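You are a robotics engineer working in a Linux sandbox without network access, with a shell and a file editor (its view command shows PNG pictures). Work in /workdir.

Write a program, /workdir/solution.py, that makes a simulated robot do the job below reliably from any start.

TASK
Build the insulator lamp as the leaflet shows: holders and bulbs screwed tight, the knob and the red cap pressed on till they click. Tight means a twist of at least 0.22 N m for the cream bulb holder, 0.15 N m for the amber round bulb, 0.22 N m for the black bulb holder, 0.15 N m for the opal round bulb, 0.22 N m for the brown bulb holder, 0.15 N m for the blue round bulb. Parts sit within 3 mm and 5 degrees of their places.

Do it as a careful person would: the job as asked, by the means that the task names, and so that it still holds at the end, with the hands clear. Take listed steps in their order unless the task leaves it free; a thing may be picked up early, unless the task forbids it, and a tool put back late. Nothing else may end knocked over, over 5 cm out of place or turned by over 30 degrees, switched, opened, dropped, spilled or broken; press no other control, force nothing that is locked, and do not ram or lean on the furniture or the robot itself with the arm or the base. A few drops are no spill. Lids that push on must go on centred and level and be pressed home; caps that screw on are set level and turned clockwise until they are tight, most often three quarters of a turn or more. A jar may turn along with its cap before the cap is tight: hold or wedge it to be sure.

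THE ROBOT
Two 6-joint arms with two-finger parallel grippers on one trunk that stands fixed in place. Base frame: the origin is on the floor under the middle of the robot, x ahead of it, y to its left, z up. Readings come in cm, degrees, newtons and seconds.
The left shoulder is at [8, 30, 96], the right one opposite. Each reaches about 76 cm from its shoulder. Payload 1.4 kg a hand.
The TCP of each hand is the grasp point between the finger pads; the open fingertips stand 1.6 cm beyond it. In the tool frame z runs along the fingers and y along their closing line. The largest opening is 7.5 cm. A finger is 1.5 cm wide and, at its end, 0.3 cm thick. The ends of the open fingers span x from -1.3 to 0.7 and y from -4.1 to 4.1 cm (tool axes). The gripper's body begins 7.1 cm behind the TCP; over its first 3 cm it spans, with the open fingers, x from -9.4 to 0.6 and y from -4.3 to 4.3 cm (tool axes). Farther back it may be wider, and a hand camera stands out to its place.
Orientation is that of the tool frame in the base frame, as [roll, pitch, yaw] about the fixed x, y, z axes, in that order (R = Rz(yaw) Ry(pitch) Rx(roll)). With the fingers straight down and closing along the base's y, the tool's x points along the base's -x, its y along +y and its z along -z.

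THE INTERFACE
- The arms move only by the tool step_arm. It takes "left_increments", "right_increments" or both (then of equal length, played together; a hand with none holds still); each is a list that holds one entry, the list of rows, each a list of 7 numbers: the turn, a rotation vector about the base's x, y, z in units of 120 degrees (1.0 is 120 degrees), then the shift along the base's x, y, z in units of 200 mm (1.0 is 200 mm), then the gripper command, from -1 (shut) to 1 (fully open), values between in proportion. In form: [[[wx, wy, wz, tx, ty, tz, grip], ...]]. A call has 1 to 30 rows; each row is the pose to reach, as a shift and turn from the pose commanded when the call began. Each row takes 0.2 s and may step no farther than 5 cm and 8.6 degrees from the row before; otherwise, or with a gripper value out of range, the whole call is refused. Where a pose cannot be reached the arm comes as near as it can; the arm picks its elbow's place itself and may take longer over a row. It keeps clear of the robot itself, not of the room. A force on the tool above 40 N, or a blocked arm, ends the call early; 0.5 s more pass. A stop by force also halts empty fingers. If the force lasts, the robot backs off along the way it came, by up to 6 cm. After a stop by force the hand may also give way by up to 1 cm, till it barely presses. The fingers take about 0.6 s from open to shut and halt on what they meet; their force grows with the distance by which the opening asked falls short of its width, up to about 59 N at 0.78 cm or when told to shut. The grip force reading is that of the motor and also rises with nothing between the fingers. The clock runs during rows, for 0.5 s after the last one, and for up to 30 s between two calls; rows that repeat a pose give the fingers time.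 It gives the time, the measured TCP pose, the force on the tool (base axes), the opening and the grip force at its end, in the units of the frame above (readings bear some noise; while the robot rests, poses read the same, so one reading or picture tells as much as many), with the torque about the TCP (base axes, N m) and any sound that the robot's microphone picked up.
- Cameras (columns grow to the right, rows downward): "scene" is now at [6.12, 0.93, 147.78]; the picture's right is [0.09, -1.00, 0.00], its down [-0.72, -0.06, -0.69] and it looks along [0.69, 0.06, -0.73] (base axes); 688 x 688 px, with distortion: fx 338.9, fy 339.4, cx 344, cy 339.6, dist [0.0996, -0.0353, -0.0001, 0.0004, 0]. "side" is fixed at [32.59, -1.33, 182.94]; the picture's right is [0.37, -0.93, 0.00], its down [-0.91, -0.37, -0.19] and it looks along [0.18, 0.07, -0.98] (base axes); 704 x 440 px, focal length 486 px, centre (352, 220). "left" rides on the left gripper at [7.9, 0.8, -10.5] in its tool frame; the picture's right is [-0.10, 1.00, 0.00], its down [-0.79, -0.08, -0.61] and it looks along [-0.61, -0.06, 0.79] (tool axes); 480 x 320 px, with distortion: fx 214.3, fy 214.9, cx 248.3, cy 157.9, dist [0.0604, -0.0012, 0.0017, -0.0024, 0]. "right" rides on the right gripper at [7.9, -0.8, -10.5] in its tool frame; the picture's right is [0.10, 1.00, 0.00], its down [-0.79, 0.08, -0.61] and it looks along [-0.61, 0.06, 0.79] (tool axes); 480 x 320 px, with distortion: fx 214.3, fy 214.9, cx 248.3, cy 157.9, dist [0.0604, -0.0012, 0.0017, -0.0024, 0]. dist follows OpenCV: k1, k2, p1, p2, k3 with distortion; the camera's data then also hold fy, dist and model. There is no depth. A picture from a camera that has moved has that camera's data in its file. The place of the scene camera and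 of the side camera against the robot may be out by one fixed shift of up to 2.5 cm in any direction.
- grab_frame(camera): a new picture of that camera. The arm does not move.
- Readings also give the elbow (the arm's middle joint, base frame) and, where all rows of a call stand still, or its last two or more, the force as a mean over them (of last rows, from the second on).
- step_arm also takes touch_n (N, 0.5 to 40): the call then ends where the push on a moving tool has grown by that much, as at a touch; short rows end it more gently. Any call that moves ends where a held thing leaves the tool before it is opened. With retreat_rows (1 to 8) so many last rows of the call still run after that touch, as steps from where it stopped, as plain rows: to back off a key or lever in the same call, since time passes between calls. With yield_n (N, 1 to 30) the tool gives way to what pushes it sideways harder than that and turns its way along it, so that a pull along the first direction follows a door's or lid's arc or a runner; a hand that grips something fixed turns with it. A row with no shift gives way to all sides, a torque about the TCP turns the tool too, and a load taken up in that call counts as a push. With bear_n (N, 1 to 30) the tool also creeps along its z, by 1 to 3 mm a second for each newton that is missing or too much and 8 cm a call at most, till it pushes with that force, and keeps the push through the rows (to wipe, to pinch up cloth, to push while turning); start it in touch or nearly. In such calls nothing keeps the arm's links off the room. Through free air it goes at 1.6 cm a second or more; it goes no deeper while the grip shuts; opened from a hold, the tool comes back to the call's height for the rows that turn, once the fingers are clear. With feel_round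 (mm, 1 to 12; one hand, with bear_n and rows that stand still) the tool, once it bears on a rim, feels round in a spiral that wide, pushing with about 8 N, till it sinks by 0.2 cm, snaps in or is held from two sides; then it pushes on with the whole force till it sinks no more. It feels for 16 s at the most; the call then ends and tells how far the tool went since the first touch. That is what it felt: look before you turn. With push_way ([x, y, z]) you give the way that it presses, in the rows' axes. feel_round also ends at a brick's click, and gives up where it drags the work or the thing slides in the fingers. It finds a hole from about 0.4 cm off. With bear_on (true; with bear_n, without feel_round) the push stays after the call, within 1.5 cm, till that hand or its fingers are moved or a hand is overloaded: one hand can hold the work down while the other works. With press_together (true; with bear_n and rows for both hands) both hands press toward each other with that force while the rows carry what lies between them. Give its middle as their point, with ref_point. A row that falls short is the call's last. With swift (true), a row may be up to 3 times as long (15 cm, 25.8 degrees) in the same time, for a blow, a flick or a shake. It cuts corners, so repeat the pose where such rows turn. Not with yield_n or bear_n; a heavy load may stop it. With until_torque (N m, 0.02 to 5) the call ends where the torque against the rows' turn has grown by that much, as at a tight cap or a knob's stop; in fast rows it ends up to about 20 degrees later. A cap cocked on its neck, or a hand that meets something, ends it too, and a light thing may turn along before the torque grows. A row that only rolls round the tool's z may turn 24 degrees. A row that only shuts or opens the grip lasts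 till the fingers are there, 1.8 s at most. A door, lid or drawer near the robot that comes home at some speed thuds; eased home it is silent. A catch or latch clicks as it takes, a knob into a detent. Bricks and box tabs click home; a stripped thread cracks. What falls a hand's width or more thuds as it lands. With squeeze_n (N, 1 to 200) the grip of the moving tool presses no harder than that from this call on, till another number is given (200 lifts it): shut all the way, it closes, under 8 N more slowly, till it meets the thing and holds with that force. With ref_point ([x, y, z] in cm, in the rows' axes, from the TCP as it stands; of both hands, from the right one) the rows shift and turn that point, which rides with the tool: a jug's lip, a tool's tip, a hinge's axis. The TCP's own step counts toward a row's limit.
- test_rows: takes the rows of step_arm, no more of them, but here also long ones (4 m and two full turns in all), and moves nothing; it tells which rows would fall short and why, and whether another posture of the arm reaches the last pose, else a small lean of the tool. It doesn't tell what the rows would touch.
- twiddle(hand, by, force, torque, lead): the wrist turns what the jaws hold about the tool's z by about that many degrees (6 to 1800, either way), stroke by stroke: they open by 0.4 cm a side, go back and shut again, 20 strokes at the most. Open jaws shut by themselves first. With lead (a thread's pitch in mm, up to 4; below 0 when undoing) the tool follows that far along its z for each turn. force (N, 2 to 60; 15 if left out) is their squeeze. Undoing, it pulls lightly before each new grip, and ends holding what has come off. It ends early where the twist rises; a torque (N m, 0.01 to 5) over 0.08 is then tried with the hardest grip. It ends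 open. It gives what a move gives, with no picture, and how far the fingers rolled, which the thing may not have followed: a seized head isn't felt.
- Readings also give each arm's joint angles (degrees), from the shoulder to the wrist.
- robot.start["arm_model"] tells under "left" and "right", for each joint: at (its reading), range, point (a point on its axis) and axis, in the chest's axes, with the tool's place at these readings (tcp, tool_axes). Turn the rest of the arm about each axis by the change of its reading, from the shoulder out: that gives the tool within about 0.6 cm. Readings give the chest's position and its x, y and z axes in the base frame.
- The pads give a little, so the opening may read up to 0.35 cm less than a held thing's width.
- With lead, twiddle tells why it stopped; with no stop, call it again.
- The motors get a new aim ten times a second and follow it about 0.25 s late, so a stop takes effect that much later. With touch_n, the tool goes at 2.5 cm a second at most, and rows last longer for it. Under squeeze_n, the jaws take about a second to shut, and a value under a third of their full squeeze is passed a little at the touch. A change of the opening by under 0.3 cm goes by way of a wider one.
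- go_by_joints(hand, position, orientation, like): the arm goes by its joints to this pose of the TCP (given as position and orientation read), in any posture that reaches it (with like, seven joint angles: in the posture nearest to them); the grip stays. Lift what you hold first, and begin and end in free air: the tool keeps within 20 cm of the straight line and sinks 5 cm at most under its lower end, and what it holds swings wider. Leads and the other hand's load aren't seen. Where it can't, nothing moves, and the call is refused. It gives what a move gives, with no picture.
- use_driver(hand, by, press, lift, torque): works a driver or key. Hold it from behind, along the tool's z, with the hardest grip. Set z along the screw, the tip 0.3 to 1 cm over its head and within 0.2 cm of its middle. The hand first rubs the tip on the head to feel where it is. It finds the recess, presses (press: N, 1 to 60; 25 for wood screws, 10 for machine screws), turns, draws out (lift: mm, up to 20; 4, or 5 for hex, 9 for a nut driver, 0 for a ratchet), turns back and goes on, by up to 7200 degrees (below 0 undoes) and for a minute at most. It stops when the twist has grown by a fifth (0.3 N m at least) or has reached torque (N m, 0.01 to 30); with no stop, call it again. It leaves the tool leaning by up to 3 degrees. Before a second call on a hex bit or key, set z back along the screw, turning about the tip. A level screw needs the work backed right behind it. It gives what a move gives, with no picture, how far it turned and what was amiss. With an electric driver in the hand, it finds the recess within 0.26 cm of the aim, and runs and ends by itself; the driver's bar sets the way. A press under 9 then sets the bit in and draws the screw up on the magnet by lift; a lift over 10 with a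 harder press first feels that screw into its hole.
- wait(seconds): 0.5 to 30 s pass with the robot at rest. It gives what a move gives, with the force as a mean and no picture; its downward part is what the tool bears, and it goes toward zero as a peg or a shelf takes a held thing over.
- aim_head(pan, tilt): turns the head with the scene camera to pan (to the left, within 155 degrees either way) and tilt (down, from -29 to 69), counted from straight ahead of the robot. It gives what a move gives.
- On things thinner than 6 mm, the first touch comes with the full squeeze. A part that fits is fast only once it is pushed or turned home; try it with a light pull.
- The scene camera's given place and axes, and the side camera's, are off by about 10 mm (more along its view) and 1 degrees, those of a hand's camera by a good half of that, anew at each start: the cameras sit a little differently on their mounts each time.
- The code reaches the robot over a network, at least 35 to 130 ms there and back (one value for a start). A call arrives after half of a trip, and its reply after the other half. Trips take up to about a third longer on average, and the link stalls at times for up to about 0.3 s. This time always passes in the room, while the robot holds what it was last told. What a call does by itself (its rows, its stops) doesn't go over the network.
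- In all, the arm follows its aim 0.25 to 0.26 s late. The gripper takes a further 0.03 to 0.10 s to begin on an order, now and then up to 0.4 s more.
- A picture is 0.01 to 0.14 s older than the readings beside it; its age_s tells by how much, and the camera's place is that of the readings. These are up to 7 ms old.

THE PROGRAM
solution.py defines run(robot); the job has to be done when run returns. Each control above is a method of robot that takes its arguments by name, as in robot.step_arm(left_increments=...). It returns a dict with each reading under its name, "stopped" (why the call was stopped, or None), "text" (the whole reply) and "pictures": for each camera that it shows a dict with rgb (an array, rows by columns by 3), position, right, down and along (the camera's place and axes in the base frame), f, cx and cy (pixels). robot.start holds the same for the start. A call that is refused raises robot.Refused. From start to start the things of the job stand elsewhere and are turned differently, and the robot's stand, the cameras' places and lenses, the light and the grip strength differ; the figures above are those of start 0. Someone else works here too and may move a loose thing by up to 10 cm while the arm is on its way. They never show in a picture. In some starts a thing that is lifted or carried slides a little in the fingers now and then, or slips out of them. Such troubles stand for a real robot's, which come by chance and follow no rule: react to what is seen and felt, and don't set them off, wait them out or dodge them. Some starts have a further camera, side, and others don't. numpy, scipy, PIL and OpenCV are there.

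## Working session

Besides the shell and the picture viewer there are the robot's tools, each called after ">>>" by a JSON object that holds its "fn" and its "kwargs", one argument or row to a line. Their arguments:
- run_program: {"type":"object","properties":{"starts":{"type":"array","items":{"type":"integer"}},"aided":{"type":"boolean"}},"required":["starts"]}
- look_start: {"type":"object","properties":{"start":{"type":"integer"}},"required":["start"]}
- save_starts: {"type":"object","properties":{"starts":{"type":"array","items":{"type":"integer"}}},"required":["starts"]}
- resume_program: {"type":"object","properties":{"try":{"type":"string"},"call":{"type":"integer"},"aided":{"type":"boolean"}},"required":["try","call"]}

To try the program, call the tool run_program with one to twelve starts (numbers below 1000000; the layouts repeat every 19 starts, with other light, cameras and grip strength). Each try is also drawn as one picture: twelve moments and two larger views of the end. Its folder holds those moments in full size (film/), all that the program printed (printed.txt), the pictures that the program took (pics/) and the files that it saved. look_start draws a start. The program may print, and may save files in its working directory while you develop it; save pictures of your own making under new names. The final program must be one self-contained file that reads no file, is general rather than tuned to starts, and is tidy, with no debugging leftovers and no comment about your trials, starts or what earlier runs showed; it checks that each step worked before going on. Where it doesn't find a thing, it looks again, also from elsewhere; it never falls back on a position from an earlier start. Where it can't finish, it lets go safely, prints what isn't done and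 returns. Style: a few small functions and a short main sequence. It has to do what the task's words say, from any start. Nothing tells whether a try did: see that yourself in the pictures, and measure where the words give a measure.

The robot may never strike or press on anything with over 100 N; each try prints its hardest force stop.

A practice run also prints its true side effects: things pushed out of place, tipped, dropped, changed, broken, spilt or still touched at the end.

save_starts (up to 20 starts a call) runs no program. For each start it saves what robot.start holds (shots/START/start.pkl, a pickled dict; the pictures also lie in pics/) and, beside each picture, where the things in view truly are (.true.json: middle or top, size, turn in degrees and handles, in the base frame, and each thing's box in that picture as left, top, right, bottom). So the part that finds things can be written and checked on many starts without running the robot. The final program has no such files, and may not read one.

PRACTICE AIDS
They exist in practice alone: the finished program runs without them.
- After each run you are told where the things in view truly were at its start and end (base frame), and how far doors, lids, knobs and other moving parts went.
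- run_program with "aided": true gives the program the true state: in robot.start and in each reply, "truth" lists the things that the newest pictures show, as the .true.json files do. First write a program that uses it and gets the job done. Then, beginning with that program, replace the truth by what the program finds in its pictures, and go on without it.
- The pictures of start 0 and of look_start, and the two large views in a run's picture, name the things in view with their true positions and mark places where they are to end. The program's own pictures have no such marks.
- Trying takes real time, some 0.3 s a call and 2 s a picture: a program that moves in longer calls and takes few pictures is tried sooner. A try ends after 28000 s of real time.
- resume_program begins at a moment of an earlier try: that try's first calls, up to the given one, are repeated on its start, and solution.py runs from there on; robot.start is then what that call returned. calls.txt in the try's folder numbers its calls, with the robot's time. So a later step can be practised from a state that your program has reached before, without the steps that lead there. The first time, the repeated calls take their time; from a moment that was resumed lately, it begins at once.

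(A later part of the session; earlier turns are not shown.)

```bash
cd /workdir && cat src/d_arm.py src/e_plan.py src/g_cell.py src/z_dev.py
```

```text
# ---------------------------------------------------------------- arms

def between(A, B, share):
    """The pose that share of the way from A to B."""
    return pose(A[:3, 3] + (B - A)[:3, 3] * share, rotvec(B @ inv(A)) * share) @ pose(-A[:3, 3]) @ A


def raised(T, height):
    return pose(Z * height) @ T


def turned(T, point, angle):
    """T turned about the upright axis through a point."""
    return pose(point, Z * angle) @ pose(-point) @ T


class Arm:
    """One arm with its gripper and camera. Poses given to it are true poses of the tool."""

    def __init__(self, cell, side):
        self.cell, self.side = cell, side
        self.wrist = Wrist(cell.belief, side, self.read_pose())
        self.mount = inv(self.read_pose()) @ camera_pose(cell.reply["pictures"][side])
        self.camera = Camera(cell.belief, self.mount, [0.5] * 6, self.wrist)
        self.fingers = [Frame(cell.belief, pose(), [0] * 6, self.wrist, [finger(sign)]) for sign in (1, -1)]
        self.opening, self.held = 7.5, None
        self.refresh()

    def reading(self, name):
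        return np.array(self.cell.reply[f"{self.side}_{name}"])

    def read_pose(self):
        return pose(self.reading("position"), Rotation.from_euler("xyz", self.reading("orientation") * DEG).as_rotvec() / DEG)

    def refresh(self):
        self.wrist.read(self.read_pose())
        for frame, sign in zip(self.fingers, (1, -1)):
            frame.origin = pose(Y * sign * self.reading("width") / 2)

    def pose(self):
        return self.wrist.pose()

    def spare(self, joints):
        """How many degrees the tightest joint has left."""
        return np.minimum(joints - LOWEST, HIGHEST - joints).min(-1)

    def send(self, reads, **options):
        """Steps through poses as the arm reads them; gives the reason if it stopped early."""
        for first in range(0, len(reads), 30):
            now, grip = self.read_pose(), self.opening / 3.75 - 1
            rows = [[*rotvec(T @ inv(now)) / 120, *(T - now)[:3, 3] / 20, grip] for T in reads[first:first + 30]]
            self.cell.call("step_arm", **{f"{self.side}_increments": [np.array(rows).tolist()]}, **options)
            if self.cell.reply["stopped"]:
                return self.cell.reply["stopped"]

    def run(self, path, step=3.5, **options):
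        """Runs through a path of joint readings, at most step cm a row."""
        path = np.vstack([self.wrist.joints] + list(path))
        fine = np.vstack([np.linspace(a, b, int(abs(b - a).max() / 2) + 1, endpoint=False) for a, b in zip(path, path[1:])] + [path[-1]])
        tools = [chain(self.side, joints)[-1] for joints in fine]
        cost = np.cumsum([0] + [max(norm((B - A)[:3, 3]) / step, norm(rotvec(B @ inv(A))) / min(7, 4 * step)) + 1e-6
                                for A, B in zip(tools, tools[1:])])
        marks = np.linspace(0, cost[-1], int(cost[-1]) + 2)[1:]
        rows = np.transpose([np.interp(marks, cost, angles) for angles in fine.T])
        return self.send([chain(self.side, joints)[-1] for joints in rows], **options)

    def follow(self, poses, step=3.5, **options):
        """Moves on straight lines through these poses."""
        poses = [self.pose()] + list(poses)
        fine = [between(A, B, share) for A, B in zip(poses, poses[1:])
                for share in np.linspace(0, 1, int(norm((B - A)[:3, 3]) / 1.5) + 2)[1:]]
        return self.run([self.wrist.joints_for(T) for T in fine], step, **options)

    def settle(self, target, within=0.1, tries=3):
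        """Takes up what the soft joints have left of a move."""
        for _ in range(tries):
            if norm((target - self.pose())[:3, 3]) > within:
                self.follow([target])

    def jaws(self, opening, **options):
        self.opening = float(np.clip(opening, 0, 7.5))
        self.send([self.read_pose()], **options)
        return self.reading("width")

    def look(self):
        """Takes a picture and corrects the belief by the fingers and by all that stands still."""
        picture = self.cell.robot.grab_frame(camera=self.side)["pictures"][self.side]
        self.wrist.read(camera_pose(picture) @ inv(self.mount))
        view = View(picture, self.camera, self.cell.things() + self.fingers, last_row=250)
        if not self.held:
            for frame in self.fingers:
                view.track(frame, least=0.7)
        view.fits = view.track_all([thing for thing in self.cell.things() if thing is not self.held])
        return view


# ---------------------------------------------------------------- room for the hands

PAD = np.array([0.2, 0, 1.0])


def cloud(corners, spacing):
    """Points on all lines between the corners of a solid."""
    corners = np.array(corners, float)
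    points = np.vstack([np.linspace(a, b, int(norm(a - b) / spacing) + 2) for a in corners for b in corners])
    return points[np.unique(np.rint(points / spacing), axis=0, return_index=True)[1]]


def balls(points, radius):
    return np.c_[points, np.full(len(points), radius)]


FINGER = balls(np.vstack([FINGER_CORNERS, cloud(FINGER_CORNERS, 1.0)]), 0)
PALM = np.vstack([
    balls(cloud([(x, y, z) for x in (-8.6, -0.2) for y in (-3.7, 3.7) for z in (-7.9, -9.5)], 1.7), 1.0),
    balls([(-4.4, 0, -12), (-4.4, 0, -16)], 4.2),
    balls([(2.5, 0, -11), (5.5, 0, -11.5), (8.4, -0.8, -11.2), (8.4, 0.8, -11.2)], 1.7)])


def hand_balls(opening):
    one = FINGER + [0, opening / 2, 0, 0]
    return np.vstack([one, one * [1, -1, 1, 1], PALM])


def footprint(thing, solid):
    """An upright rounded box round a solid: x, y, its heading's cosine and sine, half sizes, rounding and top."""
    T = thing.pose()
    if isinstance(solid, Block):
        return [*apply(T, solid.centre)[:2], *T[:2, 0], *solid.half[:2], 0, T[2, 3] + solid.centre[2] + solid.half[2]]
    centre, axis = apply(T, solid.centre), T[:3, 2]
    lean = norm(axis[:2])
    return [*centre[:2], *unit(axis[:2] + 1e-6), lean * solid.height / 2, 0, solid.radius,
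            centre[2] + abs(axis[2]) * solid.height / 2 + lean * solid.radius]


class Room:
    """The things that an arm has to keep clear of."""

    def __init__(self, cell, leave_out=()):
        self.boxes = np.array([footprint(thing, solid) for thing in cell.things() + cell.furniture
                               for solid in thing.solids if thing not in leave_out])

    def gaps(self, spheres):
        """The least gap between these spheres and each thing; the last is the table."""
        x, y, z, radius = spheres.T
        boxes = self.boxes[self.boxes[:, 7] > (z - radius).min() - 3]
        cx, cy, c, s, a, b, rounding, top = boxes.T[..., None]
        along, across = abs((x - cx) * c + (y - cy) * s) - a, abs((y - cy) * c - (x - cx) * s) - b
        aside = np.hypot(np.maximum(along, 0), np.maximum(across, 0)) + np.minimum(np.maximum(along, across), 0) - rounding
        return np.append((np.maximum(aside, z - top) - radius).min(1), (z - radius).min() - TABLE)

    def arm_gaps(self, side, joints, hand, shift=0):
        """The gaps round an arm whose true joint angles are given, with the spheres hand on its tool."""
        frames = chain(side, joints)
        forearm = balls(np.linspace(frames[3][:3, 3], frames[2][:3, 3], 6), 4.2)
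        spheres = np.vstack([np.c_[apply(frames[-1], hand[:, :3]), hand[:, 3]], forearm])
        spheres[:, :3] += shift
        return self.gaps(spheres)

    def cost(self, arm, poses, opening):
        """How awkward these poses are for an arm; infinite if one is out of reach or touches something."""
        total, hand = 0, hand_balls(opening)
        for T in poses:
            joints = joints_for(arm.side, pose(-arm.wrist.errors[18:]) @ T)
            spare = arm.spare(joints - arm.wrist.errors[:6])
            if spare < 0:
                return np.inf
            gaps = self.arm_gaps(arm.side, joints, hand, arm.wrist.errors[18:] + 0.5 * Z)
            if gaps.min() < 0.3:
                return np.inf
            total += 3 * np.exp(-spare / 6) + 4 * np.exp(-np.square(gaps / 0.9)).sum()
        return total / len(poses)


def grip_pose(foot, hold, yaw, tilt):
    """The tool with its pads on an upright part that stands at foot, at the height hold."""
    return aim(foot + Z * hold, yaw, tilt) @ pose(-PAD)


def backed(T, distance):
    return T @ pose(-Z * distance)


def heading(side, point):
    x, y = (point - shoulder(side))[:2]
    return np.degrees(np.arctan2(y, x))


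def travel(arm, target):
    """Takes the arm to a pose, over all that is in the way."""
    room, hand = Room(arm.cell, [arm.held]), hand_balls(arm.reading("width"))
    if arm.held:
        shape = arm.held.solids[0]
        rim = Round.SPOKES[::6] * shape.radius
        hand = np.vstack([hand, balls(apply(arm.held.origin, np.vstack([rim, rim + Z * shape.height / 2, [[0, 0, 0]]])), 0)])

    def gap(path):
        return min(room.arm_gaps(arm.side, joints + arm.wrist.errors[:6], hand, arm.wrist.errors[18:]).min()
                   for a, b in zip(path, path[1:]) for joints in np.linspace(a, b, int(abs(b - a).max() / 2.5) + 2))

    def via(T, height, inward):
        way = (shoulder(arm.side) - T[:3, 3]) * [1, 1, 0]
        shift = unit(way) * np.clip(norm(way) - 32, 0, inward) + Z * max(height - T[2, 3], 0)
        return np.clip(arm.wrist.joints_for(pose(shift) @ T), LOWEST, HIGHEST)

    start, end = arm.wrist.joints, arm.wrist.joints_for(target)
    wanted = min(2.5, 0.8 * gap([start, start]), 0.8 * gap([end, end]))
    best = -np.inf, None
    for height, inward in [(0, 0), (86, 0), (90, 0), (94, 0), (90, 8), (98, 0), (96, 8), (103, 0), (102, 8), (108, 5), (108, 15)]:
        path = [start, via(arm.pose(), height, inward), via(target, height, inward), end]
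        best = max(best, (min(gap(path), gap(path[1:3]) - 1 + (height == 0)), path), key=lambda each: each[0])
        if best[0] >= wanted:
            break
    return arm.run(best[1][1:])


# ---------------------------------------------------------------- the bench

HOLD = {"cup": 0.95, "insulator": 1.0, "sleeve": 1.5, "collar": 0.95, "holder": 2.4, "bulb": 4.4, "knob": 1.1, "cap": 1.0}


class Part(Frame):
    def __init__(self, belief, name, origin, sigma):
        self.name, self.kind = name, name.split()[-1]
        self.shape = SHAPES[self.kind]
        super().__init__(belief, origin, sigma, solids=[self.shape])

    def foot(self):
        return self.pose()[:3, 3]


class Cell:
    """The robot and all that is known about its bench."""

    def __init__(self, robot):
        self.robot, self.reply, self.belief = robot, robot.start, Belief()
        self.base, self.parts, self.furniture = None, [], []
        self.arms = [Arm(self, side) for side in SIDE]

    def things(self):
        return [self.base] + self.parts if self.base else self.parts

    def call(self, control, **arguments):
        self.reply = getattr(self.robot, control)(**arguments)
        for arm in self.arms:
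            arm.refresh()


def park(arm):
    travel(arm, aim([15, 52 * SIDE[arm.side], 100], 68 * SIDE[arm.side], 0))


# ---- DEV harness
import pickle, time, os, glob, traceback
np.set_printoptions(precision=2,suppress=True,linewidth=200)
_LOG=open('dbg.txt','w')
def log(*a):
    _LOG.write(' '.join(map(str,a))+'\n'); _LOG.flush()
class Spy:
    def __init__(s,robot): s.r=robot; s.start=robot.start; s.Refused=robot.Refused; s.n=0; s.truth=robot.start.get('truth'); s.pics=0; s.verbose=False
    def __getattr__(s,k):
        f=getattr(s.r,k)
        def g(**kw):
            r=f(**kw); s.n+=1
            if k=='grab_frame':
                s.truth=r.get('truth'); s.pic=r['pictures'][kw['camera']]; s.pics+=1
            else:
                ex=[l for l in r['text'].split('\n') if l.strip() and not l.startswith(('clock','left_','right_','chest','head','left joints','right joints'))]
                if ex or r.get('stopped'): log(f'   #{s.n} >',r.get('stopped'),'|',' / '.join(ex)[:400])
            return r
        return g
def state(arm):
    T=arm.pose(); return f"#{arm.cell.robot.n} t{arm.cell.reply['clock']:.0f} p{T[:3,3]} F{arm.reading('force')} T{arm.reading('wrist_torque')} w{arm.reading('width')} g{arm.reading('gripper_force')}"
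def truth_of(cell,name,near):
    c=[t for t in cell.robot.truth or [] if t['name']==name]
    return min(c,key=lambda t:norm(np.array(t['centre'])-near)) if c else None
def tr(cell,part):
    t=truth_of(cell,part.name,part.foot())
    return t and f"true {t['centre']} tilt {t['tilt']} yaw {t['yaw']} z {t['foot_top_z']}"
def snap(view,name,s=2):
    im=cv2.resize(np.clip(view.rgb,0,255).astype(np.uint8),None,fx=s,fy=s,interpolation=cv2.INTER_CUBIC)
    for t in view.things:
        m,sp,sh=view.outline(t,t.pose())
        for u,v in (view.project(apply(inv(view.camera.pose())@t.pose(),m))+.5)*s-.5: cv2.circle(im,(int(round(u)),int(round(v))),0,(255,0,255),-1)
    cv2.imwrite(name+'.jpg',im[:,:,::-1])
def _pack(o,seen):
    return o
def checkpoint(cell,name):
    robot=cell.robot; cell.robot=None; rep=cell.reply; cell.reply={k:v for k,v in rep.items() if k!='pictures'}
    class P(pickle.Pickler):
        def persistent_id(s,o):
            return o.__name__ if isinstance(o,type) and globals().get(o.__name__) is o and o.__name__ in ('Cell','Arm','Part','Frame','Wrist','Belief','Round','Block') else None
    with open(f'ck_{name}_{robot.n}.pkl','wb') as f: P(f).dump((robot.n,cell))
    cell.robot=robot; cell.reply=rep; log('CHECKPOINT',name,'call',robot.n,'clock',rep['clock'])
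def restore(robot,path):
    class U(pickle.Unpickler):
        def persistent_load(s,n): return globals()[n]
    robot.n,cell=U(open(path,'rb')).load(); cell.robot=robot; log('restored',cell.reply['clock'],robot.start.get('clock')); return cell
def from_truth(cell):
    for t in cell.robot.truth:
        if 'base' in t['name']: cell.base=Frame(cell.belief,pose([*t['centre'][:2],TABLE],Z*(t['yaw']+90)),[.1,.1,0,0,0,.5],solids=BASE)
        else: cell.parts.append(Part(cell.belief,t['name'],pose([*t['centre'][:2],TABLE]),[.07,.07,0,0,0,0]))
```

```bash
cd /workdir && for f in x1 x5 x6 fake core ld u10 u13 u14; do echo "#### $f"; cat dev/$f.py; done
```

```text
#### x1
def best_yaw(room,arm,foot,hold,tilt,opening,poses):
    h=heading(arm.side,foot)
    return min((room.cost(arm,poses(grip_pose(foot,hold,h+d,tilt)),opening)+abs(d)/60,h+d) for d in range(-90,91,10))
def calibrate(arm):
    c=arm.cell.base.pose()[:3,3]; s=SIDE[arm.side]
    for (dx,dy,z),dyaw,tilt in [((-10,12,96),0,0),((-8,2,92),-35,15),((-10,8,92),35,20),((-8,10,90),0,45)]:
        p=np.array([c[0]+dx,c[1]+s*dy,z]); 
        while True:
            T=aim(p,heading(arm.side,p)+dyaw,tilt)
            if arm.spare(joints_for(arm.side,T))>8: break
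            p=p+unit((shoulder(arm.side)-p)*[1,1,0])
        travel(arm,T); T0=arm.pose(); v=arm.look(); d=inv(T0)@arm.pose()
        log('cal',p,d[:3,3],rotvec(d),' '.join('%.2f'%f.quality for f in v.fits.values() if f))
    log(arm.wrist.errors)
def peg_top(cell,peg): return apply(cell.base.pose(),PEGS[peg].at+Z*PEGS[peg].height)
def pick(arm,part,tilt,squeeze=20):
    cell=arm.cell; op=min(7.5,2*part.shape.radius+1.6); hold=HOLD[part.kind]
    c,yaw=best_yaw(Room(cell,[part]),arm,part.foot(),hold,tilt,op,lambda T:[T,backed(T,2.5),backed(T,5),raised(T,6)])
    log('PICK',part.name,part.foot(),'cost',c,'yaw',yaw,'tilt',tilt); assert c<1e9
    arm.opening=op
    G=lambda:grip_pose(part.foot(),hold,yaw,tilt)
    travel(arm,backed(G(),5)); v=arm.look(); log(' pre',part.foot(),v.fits.get(part) and v.fits[part].quality,tr(cell,part))
    arm.follow([backed(G(),1)],2); arm.follow([G()],1); log(' at',(G()-arm.pose())[:3,3]); arm.settle(G(),.12,2); log(' at',(G()-arm.pose())[:3,3],state(arm))
    v=arm.look(); snap(v,f'p{cell.robot.n}'); log(' at',(G()-arm.pose())[:3,3],v.fits.get(part) and v.fits[part].quality)
    arm.jaws(0,squeeze_n=squeeze); log(' shut',state(arm))
    rel=inv(arm.pose())@part.pose(); z=unit(rel[:3,2]*[1,0,1]); o=np.eye(4); o[:3,:3]=np.c_[np.cross(Y,z),Y,z]; o[:3,3]=rel[:3,3]*[1,0,1]
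    part.attach(arm.wrist,o,[1,0,1,0,1,0],[.08,.04,.08,.7,1.5,0]); arm.held=part
    arm.follow([raised(arm.pose(),6)],2); see_held(arm); log(' up',state(arm))
def see_held(arm,name='h'):
    part=arm.held; o=part.origin; v=arm.look(); part.belief.loosen(part.slots,[.02,.01,.02,.1,.5,0]); f=v.track(part); d=inv(o)@part.origin; snap(v,f'{name}{arm.cell.robot.n}')
    log('  held q',f and round(f.quality,2),'moved',d[:3,3],rotvec(d),'centre',apply(part.pose(),part.shape.centre),'axis',part.pose()[:2,2]/DEG,tr(arm.cell,part),'base q',v.fits.get(arm.cell.base) and round(v.fits[arm.cell.base].quality,2))
    return v
def upright(arm,foot):
    "tool pose that stands the held part upright at foot"
    T=arm.held.pose(); w=np.cross(T[:3,2],Z)/DEG
    return pose(foot,w)@pose(-T[:3,3])@arm.pose()
def over(arm,peg,tilt,seat,up=1.5):
    cell=arm.cell; part=arm.held; top=peg_top(cell,peg); hold=HOLD[part.kind]; low=top*[1,1,0]+Z*seat
    c,yaw=best_yaw(Room(cell,[part]+[p for p in cell.parts if p.parent is cell.base and norm((p.foot()-top)[:2])<1]),arm,low,hold,tilt,2*part.shape.radius+1,lambda T:[T,backed(T,4),raised(T,top[2]-seat+up)])
    log('OVER',peg,top,'cost',c,'yaw',yaw); assert c<1e9
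    travel(arm,grip_pose(top+Z*(up+1),hold,yaw,tilt)); see_held(arm)
    arm.follow([upright(arm,peg_top(cell,peg)+Z*up)],1); see_held(arm)
def err(arm,peg): return arm.held.foot()-peg_top(arm.cell,peg)
def release(arm,peg,seat):
    part=arm.held; cell=arm.cell
    arm.jaws(2*part.shape.radius+1.0); arm.held=None; log(' open',state(arm))
    part.attach(cell.base,pose(PEGS[peg].at*[1,1,0]+Z*(seat-TABLE)),[0]*6,[.05,.05,.1,0,0,0])
    arm.follow([backed(arm.pose(),5)],2); v=arm.look(); snap(v,f'r{cell.robot.n}'); log(' after',part.foot(),v.fits.get(part) and v.fits[part].quality,tr(cell,part))
def setup(robot):
    cell=Cell(robot)
    for a in cell.arms: a.run([a.wrist.joints_for(aim([15,52*SIDE[a.side],100],68*SIDE[a.side],0))])
    robot.grab_frame(camera='scene'); from_truth(cell); log(len(cell.parts),'parts')
    return cell
def get(cell,name,arm):
    return min([p for p in cell.parts if p.name==name and p.parent is None],key=lambda p:abs(norm((p.foot()-shoulder(arm.side))[:2])-40))
def spin(arm,centre,angle,**kw):
    T=arm.pose(); n=int(abs(angle)/4)+1
    return arm.run([arm.wrist.joints_for(turned(T,centre,angle*(i+1)/n)) for i in range(n)],kw.pop('step',1.5),**kw)
def yaw_of(arm): v=arm.pose()[:3,1]; return np.degrees(np.arctan2(-v[0],v[1]))
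def peek(arm,part):
    arm.cell.robot.grab_frame(camera=arm.side); t=truth_of(arm.cell,'oak lamp base',part.foot()); return f"{tr(arm.cell,part)} base {t and (t['centre'],t['yaw'])}"
#### x5
def screw_on(L,part,peg,squeeze,torque,strokes=14,tilt=40):
    cell=L.cell; h=heading('left',part.foot()); hold=HOLD[part.kind]
    for stroke in range(strokes):
        G=grip_pose(part.foot(),hold,h+65,tilt); spin(L,part.foot(),h+65-yaw_of(L),step=3.5); L.settle(G,.15,1); v=L.look(); snap(v,f'b{cell.robot.n}'); log('  back',(G-L.pose())[:3,3],part.origin[:3,3],v.fits[part].quality,tr(cell,part)); L.jaws(0,squeeze_n=squeeze); log('  shut',state(L))
        st=spin(L,part.foot(),-130,step=3.5,until_torque=torque); log(stroke,'yaw %.0f'%(yaw_of(L)-h),state(L),peek(L,part))
        if st: 
            cell.call('wait',seconds=.5); log('  waited',state(L)); return
        L.jaws(2*part.shape.radius+1)
def run(robot):
    robot=Spy(robot)
    try:
        cell=restore(robot,'/workdir/runs/007_start17/ck_s8_313.pkl'); L,R=cell.arms; peg='short rod'
        part=L.held; L.jaws(4.8); L.held=None
        part.attach(cell.base,pose(PEGS[peg].at*[1,1,0]+Z*9.2),[0]*6,[.02,.02,.1,0,0,0]); holder=part
        screw_on(L,part,peg,30,.2)
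        L.jaws(4.8); L.follow([backed(L.pose(),5)],2); log(peek(L,part)); part.attach(cell.base,pose(PEGS[peg].at*[1,1,0]+Z*9.0),[0]*6,[.02,.02,.02,0,0,0])
        cell.parts+=[Part(cell.belief,'black knob',pose([38.54,2.05,74]),[.2,.2,0,0,0,0]),Part(cell.belief,'red cap',pose([28.38,9.56,74]),[.2,.2,0,0,0,0])]
        for name,peg in (('red cap','switch'),('black knob','dimmer')):
            part=get(cell,name,L); pick(L,part,30,200); over(L,peg,30,TABLE+BASE_TOP+.2)
            for up in (.9,.5,.3): L.follow([upright(L,peg_top(cell,peg)+Z*up)],1); see_held(L); log('err',err(L,peg))
            checkpoint(cell,part.kind)
            for k in range(14):
                L.send([raised(L.read_pose(),-.12),raised(L.read_pose(),-.25)]); log('    ',err(L,peg),state(L))
                if L.reading('force')[2]>22: break
            see_held(L,'i'); log('seat',part.foot()[2]-TABLE-BASE_TOP)
            L.send([raised(L.read_pose(),.8)]); log('    ',err(L,peg),state(L))
            release(L,peg,TABLE+BASE_TOP+.2); log(part.origin[:3,3])
        checkpoint(cell,'pressed')
        peg='short rod'; part=get(cell,'amber round bulb',L); pick(L,part,40,25)
        mouth=lambda:holder.foot()+Z*5; h=heading('left',mouth())
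        travel(L,grip_pose(mouth()+Z*2,HOLD['bulb'],h+45,40)); see_held(L)
        for up in (.8,0): L.follow([upright(L,mouth()+Z*up)],1); see_held(L); log('err',part.foot()-mouth())
        checkpoint(cell,'bulb')
        for k in range(12):
            L.send([raised(L.read_pose(),-.15),raised(L.read_pose(),-.3)]); log('    ',part.foot()-mouth(),state(L))
            if L.reading('force')[2]>4: break
        see_held(L)
        spin(L,part.foot(),-110,bear_n=2,push_way=[0,0,-1]); log('first',state(L),peek(L,part))
        z=part.foot()[2]-TABLE; L.jaws(5.5); L.held=None
        part.attach(cell.base,pose(PEGS[peg].at*[1,1,0]+Z*z),[0]*6,[.02,.02,.3,0,0,0])
        screw_on(L,part,peg,25,.12)
        for k in range(10): spin(L,part.foot(),-5); log('more yaw %.0f'%(yaw_of(L)-h),state(L),peek(L,part))
        L.jaws(5.5); spin(L,part.foot(),h+40-yaw_of(L),step=3); L.settle(grip_pose(part.foot(),HOLD['bulb'],h+40,40)); L.jaws(0,squeeze_n=200)
        for k in range(12): spin(L,part.foot(),-5); log('hard yaw %.0f'%(yaw_of(L)-h),state(L),peek(L,part),tr(cell,holder))
        L.jaws(5.5); L.follow([backed(L.pose(),7)],2); snap(L.look(),'end')
    except Exception: log(traceback.format_exc())
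#### x6
SURVEY=[(-25,30,96,0,0),(5,32,94,-35,10),(-50,36,94,35,15),(-25,40,95,0,35),(0,26,93,10,-12),(-60,32,93,-10,-5)]
def survey_pose(side,h,r,z,dy,tilt):
    s=SIDE[side]; p=shoulder(side)*[1,1,0]+[r*np.cos(h*s*DEG),r*np.sin(h*s*DEG),z]
    return aim(p,(h+dy)*s,tilt)
def run(robot):
    robot=Spy(robot); LOG=[]
    try:
        cell=Cell(robot); rec=lambda cam:LOG.append(dict(cam=cam,r={k:v for k,v in cell.reply.items() if k!='pictures'},pic=robot.grab_frame(camera=cam)['pictures'][cam],truth=robot.truth))
        home={a:a.wrist.joints_for(aim([15,52*SIDE[a.side],100],68*SIDE[a.side],0)) for a in cell.arms}
        for a in cell.arms: a.run([home[a]])
        cell.call('aim_head',pan=0,tilt=56); rec('scene')
        for a in cell.arms:
            for v in SURVEY:
                J=a.wrist.joints_for(survey_pose(a.side,*v)); log(v,J,a.spare(J)); a.run([J]); rec(a.side)
            a.run([home[a]])
        pickle.dump((dict(robot.start,pictures={k:dict(p,rgb=None) for k,p in robot.start['pictures'].items()}),LOG),open('log.pkl','wb'))
        a=cell.arms[0]; rng=np.random.default_rng(int(abs(robot.start['left_position'][1])*100)); out=[]
        while len(out)<90:
            foot=np.array([rng.uniform(16,32),rng.uniform(-15,55),74]); T=grip_pose(foot,rng.choice([1,2.4,4.4,9]),heading('left',foot)+rng.uniform(-110,110),rng.uniform(-35,45))
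            if a.spare(joints_for('left',T))<3: continue
            now=a.read_pose(); rows=[[*rotvec(P@inv(now))/120,*(P-now)[:3,3]/20,1] for P in (T,)]
            try: t=robot.r.test_rows(left_increments=[np.array(rows).tolist()])['text']
            except robot.Refused as e: t='REFUSED '+str(e)
            out.append((T,t))
        pickle.dump(out,open('plate.pkl','wb')); log(*[t for T,t in out[:8]])
    except Exception: log(traceback.format_exc())
#### fake
"kinematic stand-in for the robot: catches crashes before a real try"
import sys,os,pickle,json,glob,numpy as np
os.makedirs('/tmp/fk',exist_ok=True); os.chdir('/tmp/fk')
ns={'__name__':'sol'}; exec(compile(open('/workdir/solution.py').read(),'solution.py','exec'),ns)
from scipy.spatial.transform import Rotation
class Fake:
    class Refused(Exception): pass
    def __init__(s,st):
        s.start=pickle.load(open(f'/workdir/shots/{st}/start.pkl','rb')); s.r=dict(s.start); th={}
        for f in glob.glob(f'/workdir/shots/{st}/pics/*.true.json'):
            for t in json.load(open(f))['things']: th[(t['name'],tuple(t['centre']))]=t
        s.truth=list(th.values()); s.T={h:ns['pose'](s.r[h+'_position'],Rotation.from_euler('xyz',s.r[h+'_orientation'],degrees=True).as_rotvec(degrees=True)) for h in ('left','right')}
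        s.M={h:np.linalg.inv(s.T[h])@ns['camera_pose'](s.start['pictures'][h]) for h in s.T}
    def step_arm(s,**kw):
        r=dict(s.r); r['text']=''; r['stopped']=None
        for h in s.T:
            if h+'_increments' in kw:
                rows=np.array(kw[h+'_increments'][0]); assert len(rows)<=30; prev=s.T[h]
                for w in rows:
                    T=ns['pose']((0,0,0),w[:3]*120)@s.T[h]; T[:3,3]=s.T[h][:3,3]+w[3:6]*20
                    assert np.linalg.norm((T-prev)[:3,3])<=5 and np.linalg.norm(ns['rotvec'](T@np.linalg.inv(prev)))<=8.6; prev=T
                s.T[h]=T; r[h+'_position']=T[:3,3].tolist(); r[h+'_orientation']=Rotation.from_matrix(T[:3,:3]).as_euler('xyz',degrees=True).tolist(); r[h+'_width']=(w[6]+1)*3.75; r['clock']+=.2*len(rows)+.5
        s.r=r; return r
    def wait(s,**kw): return s.step_arm()
    aim_head=test_rows=wait
    def grab_frame(s,camera):
        p=dict(s.start['pictures'][camera])
        if camera in s.T:
            C=s.T[camera]@s.M[camera]; p.update(position=C[:3,3],right=C[:3,0],down=C[:3,1],along=C[:3,2],rgb=p['rgb']*0+100)
        return dict(pictures={camera:p},truth=s.truth)
import time; t=time.time(); ns['run'](Fake(int(sys.argv[1]))); print('real',time.time()-t)
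#### core
import os; os.environ['OMP_NUM_THREADS']='1'; os.environ['OPENBLAS_NUM_THREADS']='1'
import glob,pickle,time,sys
for f in sorted(glob.glob('/workdir/src/[a-y]_*.py')): exec(compile(open(f).read(),f,'exec'))
cv2.setNumThreads(1)
np.set_printoptions(precision=2,suppress=True,linewidth=170)
from vw import sheet
def overlay(view,things,s=2,col=(255,0,255),rgb=None):
    im=cv2.resize(np.clip(view.rgb,0,255).astype(np.uint8) if rgb is None else rgb,None,fx=s,fy=s,interpolation=cv2.INTER_CUBIC)
    for t in things:
        if not t.solids: continue
        m,sp,sh=view.outline(t,t.pose())
        if len(m)==0: continue
        for u,v in (view.project(apply(inv(view.camera.pose())@t.pose(),m))+.5)*s-.5:
            cv2.circle(im,(int(round(u)),int(round(v))),0 if s<3 else 1,col,-1)
    return im
#### ld
from core import *
import json
class _U(pickle.Unpickler):
    def persistent_load(s,n): return globals()[n]
def ck(path): return _U(open(path,'rb')).load()[1]
def pic(path):
    j=json.load(open(path[:-4]+'.json')); j['rgb']=cv2.imread(path)[:,:,::-1].copy(); return j
def replay(cell,arm,p,held=False):
    arm.wrist.read(camera_pose(p)@inv(arm.mount))
    v=View(p,arm.camera,cell.things()+arm.fingers,250)
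    v.fits=v.track_all([t for t in cell.things() if t is not arm.held]); return v
def crop(v,rgb,point,half,things,s=8):
    c=v.project(apply(inv(v.camera.pose()),point)); z=apply(inv(v.camera.pose()),point)[2]; r=half*214/z; k=150/r
    M=np.array([[k,0,150-k*c[0]],[0,k,150-k*c[1]]]); im=cv2.warpAffine(rgb,M,(300,300),flags=cv2.INTER_CUBIC); raw=im.copy()
    for t in things:
        m,sp,sh=v.outline(t,t.pose())
        if len(m):
            for u,w in v.project(apply(inv(v.camera.pose())@t.pose(),m))@M[:,:2].T+M[:,2]: cv2.circle(im,(int(round(u)),int(round(w))),1,(255,0,255),-1)
    return raw,im
#### u10
from ld import *
class R: pass
def load(st):
    S,L=pickle.load(open(f'../runs/010_start{st}/log.pkl','rb')); r=R(); r.start=S; return Cell(r),L
def calibrated(st):
    cell,L=load(st); B=cell.belief; tr={}
    for l in L:
        for t in l['truth']: tr[t['name'],tuple(t['centre'])]=t
    for t in tr.values():
        if 'base' in t['name']: cell.base=Frame(B,pose([*t['centre'][:2],TABLE],Z*(t['yaw']+90)),[.05,.05,0,0,0,.4],solids=BASE)
        else: cell.parts.append(Part(B,t['name'],pose([*t['centre'][:2],TABLE]),[.04,.04,0,0,0,0]))
    for l in L:
        if l['cam']=='scene':
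            cam=Frame(B,camera_pose(l['pic']),[1.6,1.6,1.8,.8,.8,.8]); T0=cam.pose(); v=View(l['pic'],cam,cell.things()); v.fits=v.track_all(cell.things()); d=inv(T0)@cam.pose(); print(st,len(cell.parts),'scene',cam.pose()[:3,3]-T0[:3,3],rotvec(d),' '.join('%.2f'%f.quality for f in v.fits.values() if f))
        else:
            arm=cell.arms[l['cam']=='right']; arm.wrist.read(camera_pose(l['pic'])@inv(arm.mount)); v=View(l['pic'],arm.camera,cell.things()+arm.fingers,250)
            for f in arm.fingers: v.track(f,.7)
            v.fits=v.track_all(cell.things())
        yield cell,l,v
if __name__=='__main__':
    out=[]
    for st in map(int,sys.argv[1:]):
        for cell,l,v in calibrated(st):
            back=inv(v.camera.pose()); g=np.array([(x,y,74) for x in range(36,76,2) for y in range(-36,38,2)],float); q=apply(back,g); ok=v.within(q)
            if ok.sum()<30: continue
            u,w=v.project(q[ok]).astype(int).T; ref=np.median(v.rgb[w,u],0)
            for t,f in v.fits.items():
                if f and t is not cell.base and f.share>.85:
                    m,sp,sh=v.outline(t,t.pose()); px=v.project(apply(back@t.pose(),m)); c=px.mean(0); mask=np.zeros(v.rgb.shape[:2],np.uint8)
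                    cv2.fillConvexPoly(mask,cv2.convexHull(np.rint(c+(px-c)*.85).astype(np.int32)),1)
                    out.append((st,l['cam'],t.name,f.quality,ref,v.rgb[mask>0][::3]))
        print(cell.arms[0].wrist.errors[:6],cell.arms[1].wrist.errors[:6])
    pickle.dump(out,open(f'/tmp/col{sys.argv[1]}.pkl','wb'))
#### u13
from u10 import *
import collections
def short(n): return n.replace(' bulb holder',' holder').replace(' round','')
ims=[]
for st in map(int,sys.argv[1:]):
    cell,L=load(st); l=L[0]; B=cell.belief; t0=time.time()
    cam=Camera(B,camera_pose(l['pic']),[1.6,1.6,1.8,.8,.8,.8]); v=View(l['pic'],cam,[])
    v.balance(CELLS[26:50,36:96].reshape(-1,3))
    q,T=find_base(v); qr,Tr=find_rack(v)
    base=Frame(B,T,[3,3,0,0,0,3],solids=BASE); rack=Frame(B,Tr,[3,3,0,0,0,3],solids=RACK); v.things=[base,rack]; v.track(base); fr=v.track(rack)
    tb=[t for t in l['truth'] if 'base' in t['name']][0]
    off=base.pose()[:2,3]-tb['centre'][:2]
    print(st,'base %.2f'%q,off,rotvec(base.pose())[2].round(1),tb['yaw']+90,'rack %.2f %.2f'%(qr,fr.quality),rack.pose()[:2,3],rotvec(rack.pose())[2].round(1),'%.1fs'%(time.time()-t0))
    bench=Bench(v); allowed=lambda p,slack:bench.at(bench.off_top,p)<=1+slack and all(t.solids[0].distance(apply(inv(t.pose()),p*[1,1,0]+Z*76))>.5-slack for t in v.things)
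    im=overlay(v,v.things,2)
    out=[]
    for n in COLOURS:
        c=sorted(scan(v,n,pose(),allowed),key=lambda e:-e[0]); tt=[np.array(t['centre'][:2])+off for t in l['truth'] if short(t['name'])==n]
        ok=[any(norm(T[:2,3]-p)<2 for p in tt) for m,T in c]
        out.append(n+' '+' '.join(('%.2f' if o else '(%.2f)')%m for (m,T),o in list(zip(c,ok))[:max(len(tt),1)+1]))
        if not tt and c:
            f=v.fit(Model([SHAPES[n.split()[-1]]]),c[0][1],np.zeros((6,6))); u,w=interior(f.pixels).astype(int).T; out[-1]+=str(np.median(v.tint[w,u],0))+str(c[0][1][:2,3]-off)
    print('  ',' | '.join(out),'%.1fs'%(time.time()-t0))
    m=np.dstack([bench.top*120+bench.bare*135,bench.top*120+bench.bare*135,(bench.to_back<0)*255]).astype(np.uint8)[::-1,::-1]
    ims+=[im[380:940,150:1350:1][::1][::2,::2],cv2.resize(m,None,fx=3,fy=3,interpolation=cv2.INTER_NEAREST)]
sheet(ims,2,out=f'/workdir/v/a{sys.argv[1]}.png')
#### u14
from ld import *
import re,ast
cell=ck('../runs/009_start17/ck_knob_416.pkl'); L=cell.arms[0]
q=L.wrist.joints; fr=np.array(chain('left',q)); ax=np.array([F[:3,:3]@a for F,(_,a) in zip(fr,LINKS)])
tip=L.held.foot(); Jv=np.cross(ax,tip-fr[:6,:3,3]).T/100
print(q)
for kp in ([80,80,80,10,10,10],[80,80,80,40,10,10],[80,80,80,20,20,10]):
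    C=Jv@np.diag(1/np.array(kp))@Jv.T*100
    F=np.array([-3.5,1.5,7.5]); print(kp,'tip moves against command',C@F,'turn',ax.T@(Jv.T@F/kp)/DEG)
```

View /workdir/start0/pics/000_scene.png

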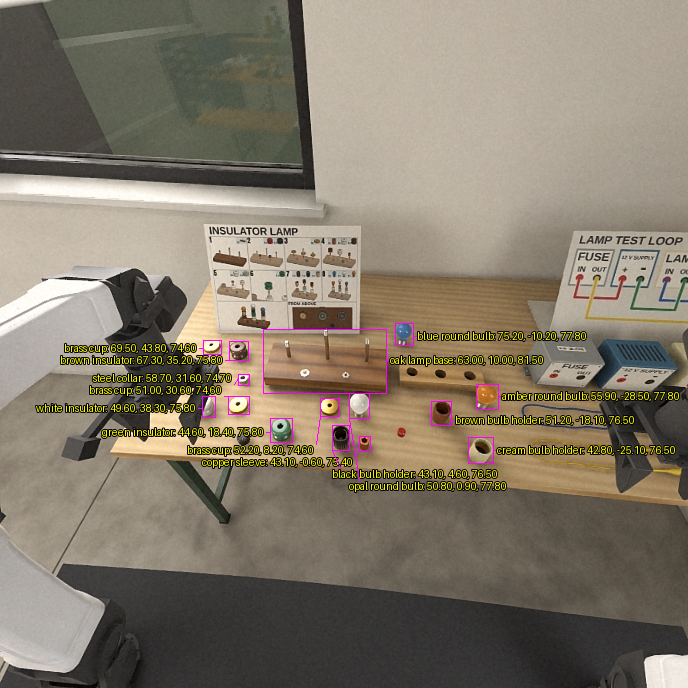

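View /workdir/v/a19.png

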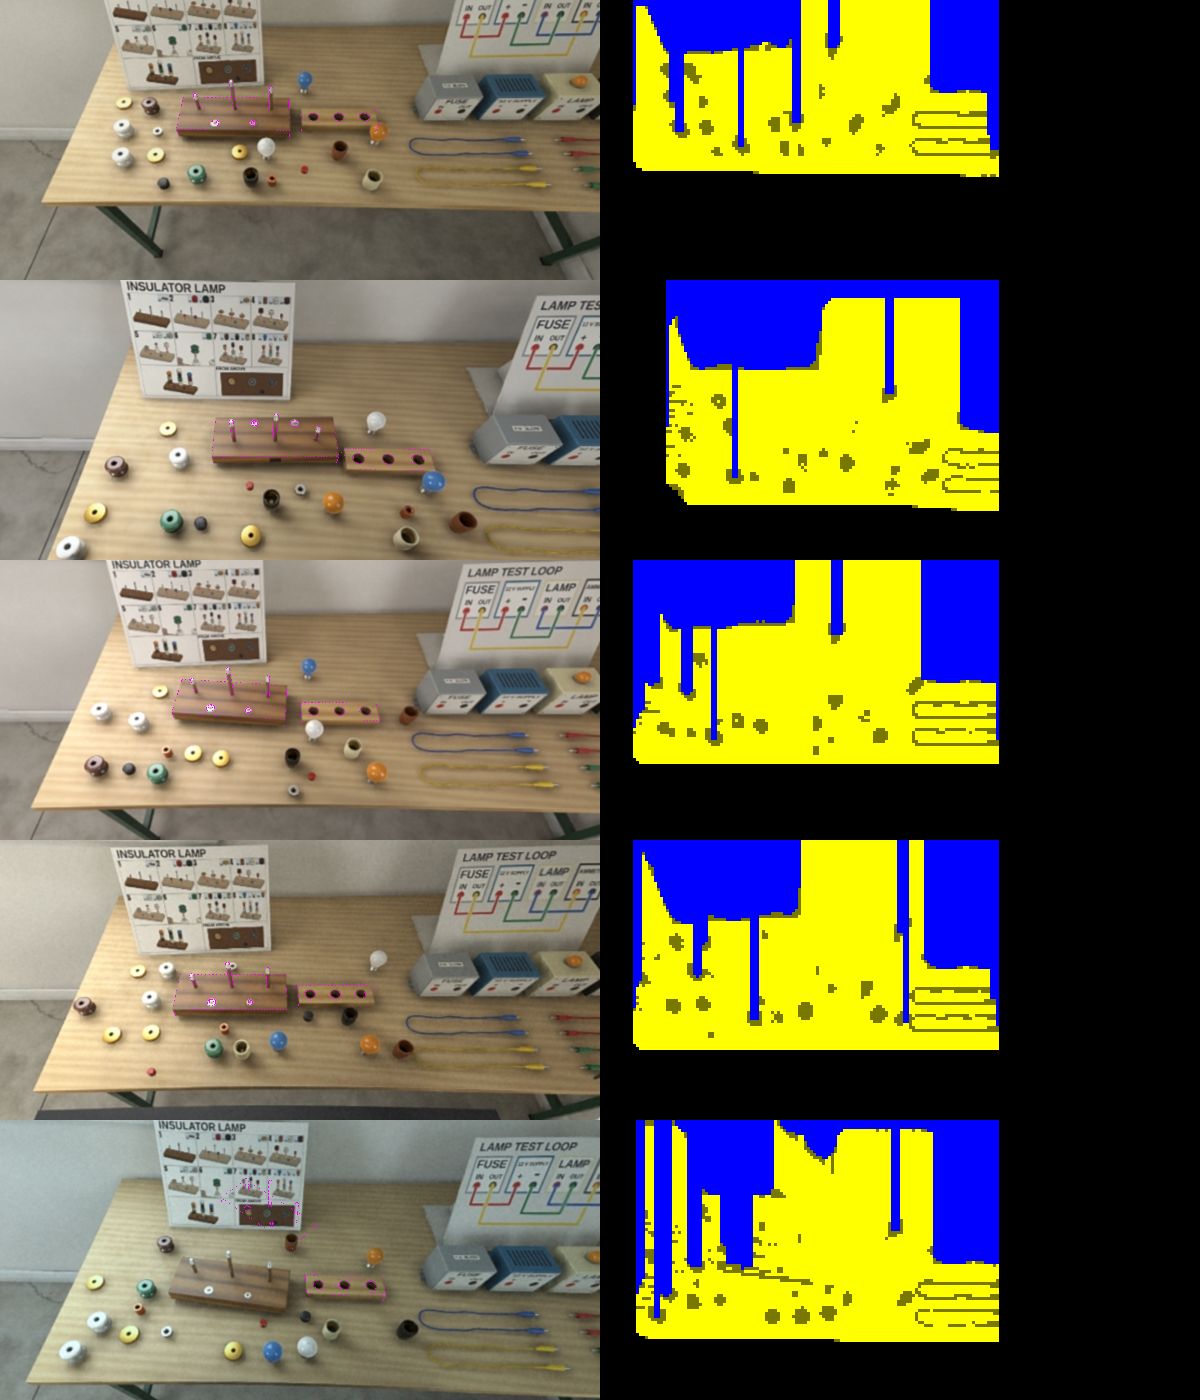

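```bash
cd /workdir && ls runs; cat dev/x2.py; sed -n 1,200p runs/009_start17/dbg.txt | grep -n -A42 "PICK red cap" | cut -c1-200
```

```text
002_start0
003_start9
004_start0
005_start12
005_start17
005_start2
006_start17
007_start17
008_start17
009_start17
010_start19
010_start20
010_start21
010_start22
010_start23
010_start24
010_start25
010_start26
010_start27
010_start28
def run(robot):
    robot=Spy(robot)
    try:
        cell=setup(robot); L,R=cell.arms
        calibrate(L); checkpoint(cell,'cal')
        seat=TABLE+BASE_TOP
        for name,peg in (('brass cup','short rod'),('brown insulator','short rod')):
            part=get(cell,name,L); pick(L,part,40); over(L,peg,40,seat)
            checkpoint(cell,part.kind)
            for off in ((0,0),(.12,0),(0,.12),(-.2,0),(0,-.2),(.3,0),(0,0)):
                for up in (1.0,.5,.3): L.follow([upright(L,peg_top(cell,peg)+[*off,up])],1)
                see_held(L); log(' try',off,'err',err(L,peg),state(L))
                for k in range(4):
                    L.shift=None; L.send([raised(L.read_pose(),-.2),raised(L.read_pose(),-.4)]); log('    ',err(L,peg),state(L))
                see_held(L,'i')
                if off!=(0,0) or 'again' not in vars(part): L.send([raised(L.read_pose(),k) for k in (1,2,3)]); part.again=1
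            L.follow([upright(L,peg_top(cell,peg)*[1,1,0]+Z*(seat+.8))],1); log(' low',err(L,peg),state(L))
            L.follow([raised(L.pose(),-1.5)],.3,touch_n=4); log(' touch',L.held.foot()[2]-seat,state(L))
            release(L,peg,seat); seat+=part.shape.height
        checkpoint(cell,'end')
    except Exception: log(traceback.format_exc())
23:PICK red cap [28.38  9.56 74.  ] cost 0.3923911577329126 yaw -42.40593523290457 tilt 30
24-   #358 > None | left hand out of reach, approached as far as the arm can: row 12 (row 12: the arm would meet the robot's body; short by 0.5 cm and 2.0 degrees)
25- pre [28.38  9.53 74.  ] 0.9148032570369765 None
26-   #360 > None | left hand out of reach, approached as far as the arm can: row 1 (row 1: the arm would meet the robot's body; short by 1.4 cm and 1.0 degrees)
27-   #361 > None | left hand out of reach, approached as far as the arm can: row 1 (row 1: the arm would meet the robot's body; short by 0.8 cm and 0.0 degrees)
28- at [ 1.34 -2.14 -4.59]
29-   #362 > None | left hand out of reach, approached as far as the arm can: row 1 (row 1: the arm would meet the robot's body; short by 2.6 cm and 1.0 degrees)
30-   #363 > None | left hand out of reach, approached as far as the arm can: row 1 (row 1: the arm would meet the robot's body; short by 2.6 cm and 1.0 degrees)
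31- at [ 1.34 -2.14 -4.59] #363 t412 p[26.8  11.89 80.55] F[ 0.2 -0.4 -0.2] T[ 0.03 -0.02  0.  ] w3.36 g0.0
32- at [ 1.34 -2.12 -4.65] 0.9053000942611082
33- shut #365 t413 p[26.8  11.87 80.58] F[ 0.6 -0.2 -0.3] T[0.01 0.04 0.  ] w0.0 g41.6
34-  held q 0.12 moved [0.01 0.   0.  ] [ 0.   -0.02  0.  ] centre [28.78 10.03 80.67] axis [-0.17 -0.36] None base q 0.78
35- up #367 t414 p[26.69 11.76 86.49] F[0.3 0.6 0. ] T[ 0.   -0.03 -0.02] w0.0 g41.8
36-OVER switch [47.68 17.58 79.16] cost 0.8061133023504289 yaw -16.590464493185898
37-  held q 0.03 moved [ 0.    0.   -0.01] [0. 0. 0.] centre [50.16 16.6  78.32] axis [-0.76  0.63] None base q 0.66
38-  held q 0.13 moved [ 0.  0. -0.] [0. 0. 0.] centre [47.96 17.38 81.2 ] axis [-0.12  0.29] None base q 0.7
39-  held q 0.1 moved [-0.  0.  0.] [0. 0. 0.] centre [47.52 17.51 80.98] axis [0.46 0.06] None base q 0.66
40-err [-0.16 -0.08  1.07]
41-  held q 0.06 moved [ 0.  0. -0.] [ 0. -0.  0.] centre [47.66 17.63 80.75] axis [-0.08 -0.1 ] None base q 0.66
42-err [-0.    0.04  0.84]
43-  held q 0.08 moved [ 0.  0. -0.] [ 0. -0.  0.] centre [47.72 17.64 80.29] axis [-0.29  0.  ] None base q 0.67
44-err [0.06 0.05 0.38]
45-CHECKPOINT cap call 377 clock 422.9
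46-     [0.03 0.06 0.04] #378 t424 p[45.05 18.42 85.76] F[1.  0.3 1.3] T[-0.01  0.03 -0.01] w0.0 g41.8
47-     [ 0.01  0.05 -0.21] #379 t425 p[45.03 18.42 85.52] F[ 0.4 -1.1  0.8] T[ 0.02 -0.02  0.01] w0.0 g41.4
48-     [ 0.02  0.06 -0.42] #380 t426 p[45.03 18.43 85.3 ] F[0.7 0.1 0.4] T[0.02 0.03 0.03] w0.0 g41.8
49-     [ 0.02  0.08 -0.68] #381 t428 p[45.04 18.45 85.04] F[-1.8 -0.1  0.4] T[0.03 0.05 0.02] w0.0 g42.1
50-     [ 0.1   0.06 -0.89] #382 t428 p[45.1  18.43 84.83] F[ 0.7 -0.5  0. ] T[ 0.02  0.   -0.03] w0.0 g41.6
51-     [ 0.06  0.05 -1.23] #383 t430 p[45.06 18.42 84.49] F[-0.5 -0.6 -0.4] T[ 0.01 -0.04  0.01] w0.0 g42.1
52-     [ 0.11  0.09 -1.43] #384 t431 p[45.12 18.45 84.3 ] F[ 0.2 -0.4  0.9] T[-0.04  0.    0.02] w0.0 g41.0
53-     [ 0.06  0.14 -1.69] #385 t432 p[45.08 18.5  84.04] F[-0.3 -1.  -0.3] T[0.   0.   0.02] w0.0 g41.3
54-     [ 0.07  0.11 -1.93] #386 t433 p[45.08 18.47 83.79] F[-0.9 -0.3  0.3] T[ 0.   -0.02 -0.03] w0.0 g41.7
55-     [ 0.14  0.1  -2.15] #387 t434 p[45.15 18.47 83.57] F[-0.6 -0.5  0.5] T[0.01 0.04 0.  ] w0.0 g41.5
56-     [ 0.1   0.11 -2.45] #388 t435 p[45.12 18.48 83.28] F[0.5 0.  0. ] T[0.01 0.01 0.  ] w0.0 g41.8
57-     [ 0.09  0.11 -2.75] #389 t436 p[45.11 18.48 82.98] F[-0.3  0.   0.9] T[0.   0.01 0.03] w0.0 g41.8
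58-     [ 0.03  0.12 -2.95] #390 t437 p[45.05 18.49 82.78] F[-0.2 -0.6  1. ] T[0.01 0.03 0.  ] w0.0 g41.6
59-     [ 0.11  0.09 -3.22] #391 t438 p[45.13 18.46 82.5 ] F[0.1 0.  0.2] T[-0.01 -0.01  0.02] w0.0 g41.5
60-  held q None moved [ 0.  0. -0.] [ 0.   -0.01  0.  ] centre [47.74 17.69 76.81] axis [-0.3  -0.07] None base q 0.63
61-seat -2.1377889111381565
62-     [-0.4   0.26 -3.17] #393 t439 p[44.71 18.59 82.6 ] F[-0.3 -0.3 -1.2] T[0.01 0.01 0.  ] w0.0 g41.6
63- open #394 t440 p[44.76 18.54 82.65] F[-0.2  0.6 -0.6] T[-0.02  0.01 -0.01] w2.8 g0.0
64- after [47.67 17.59 78.4 ] 0.4021534156417743 None
65-[-3.47  4.9   4.4 ]
```

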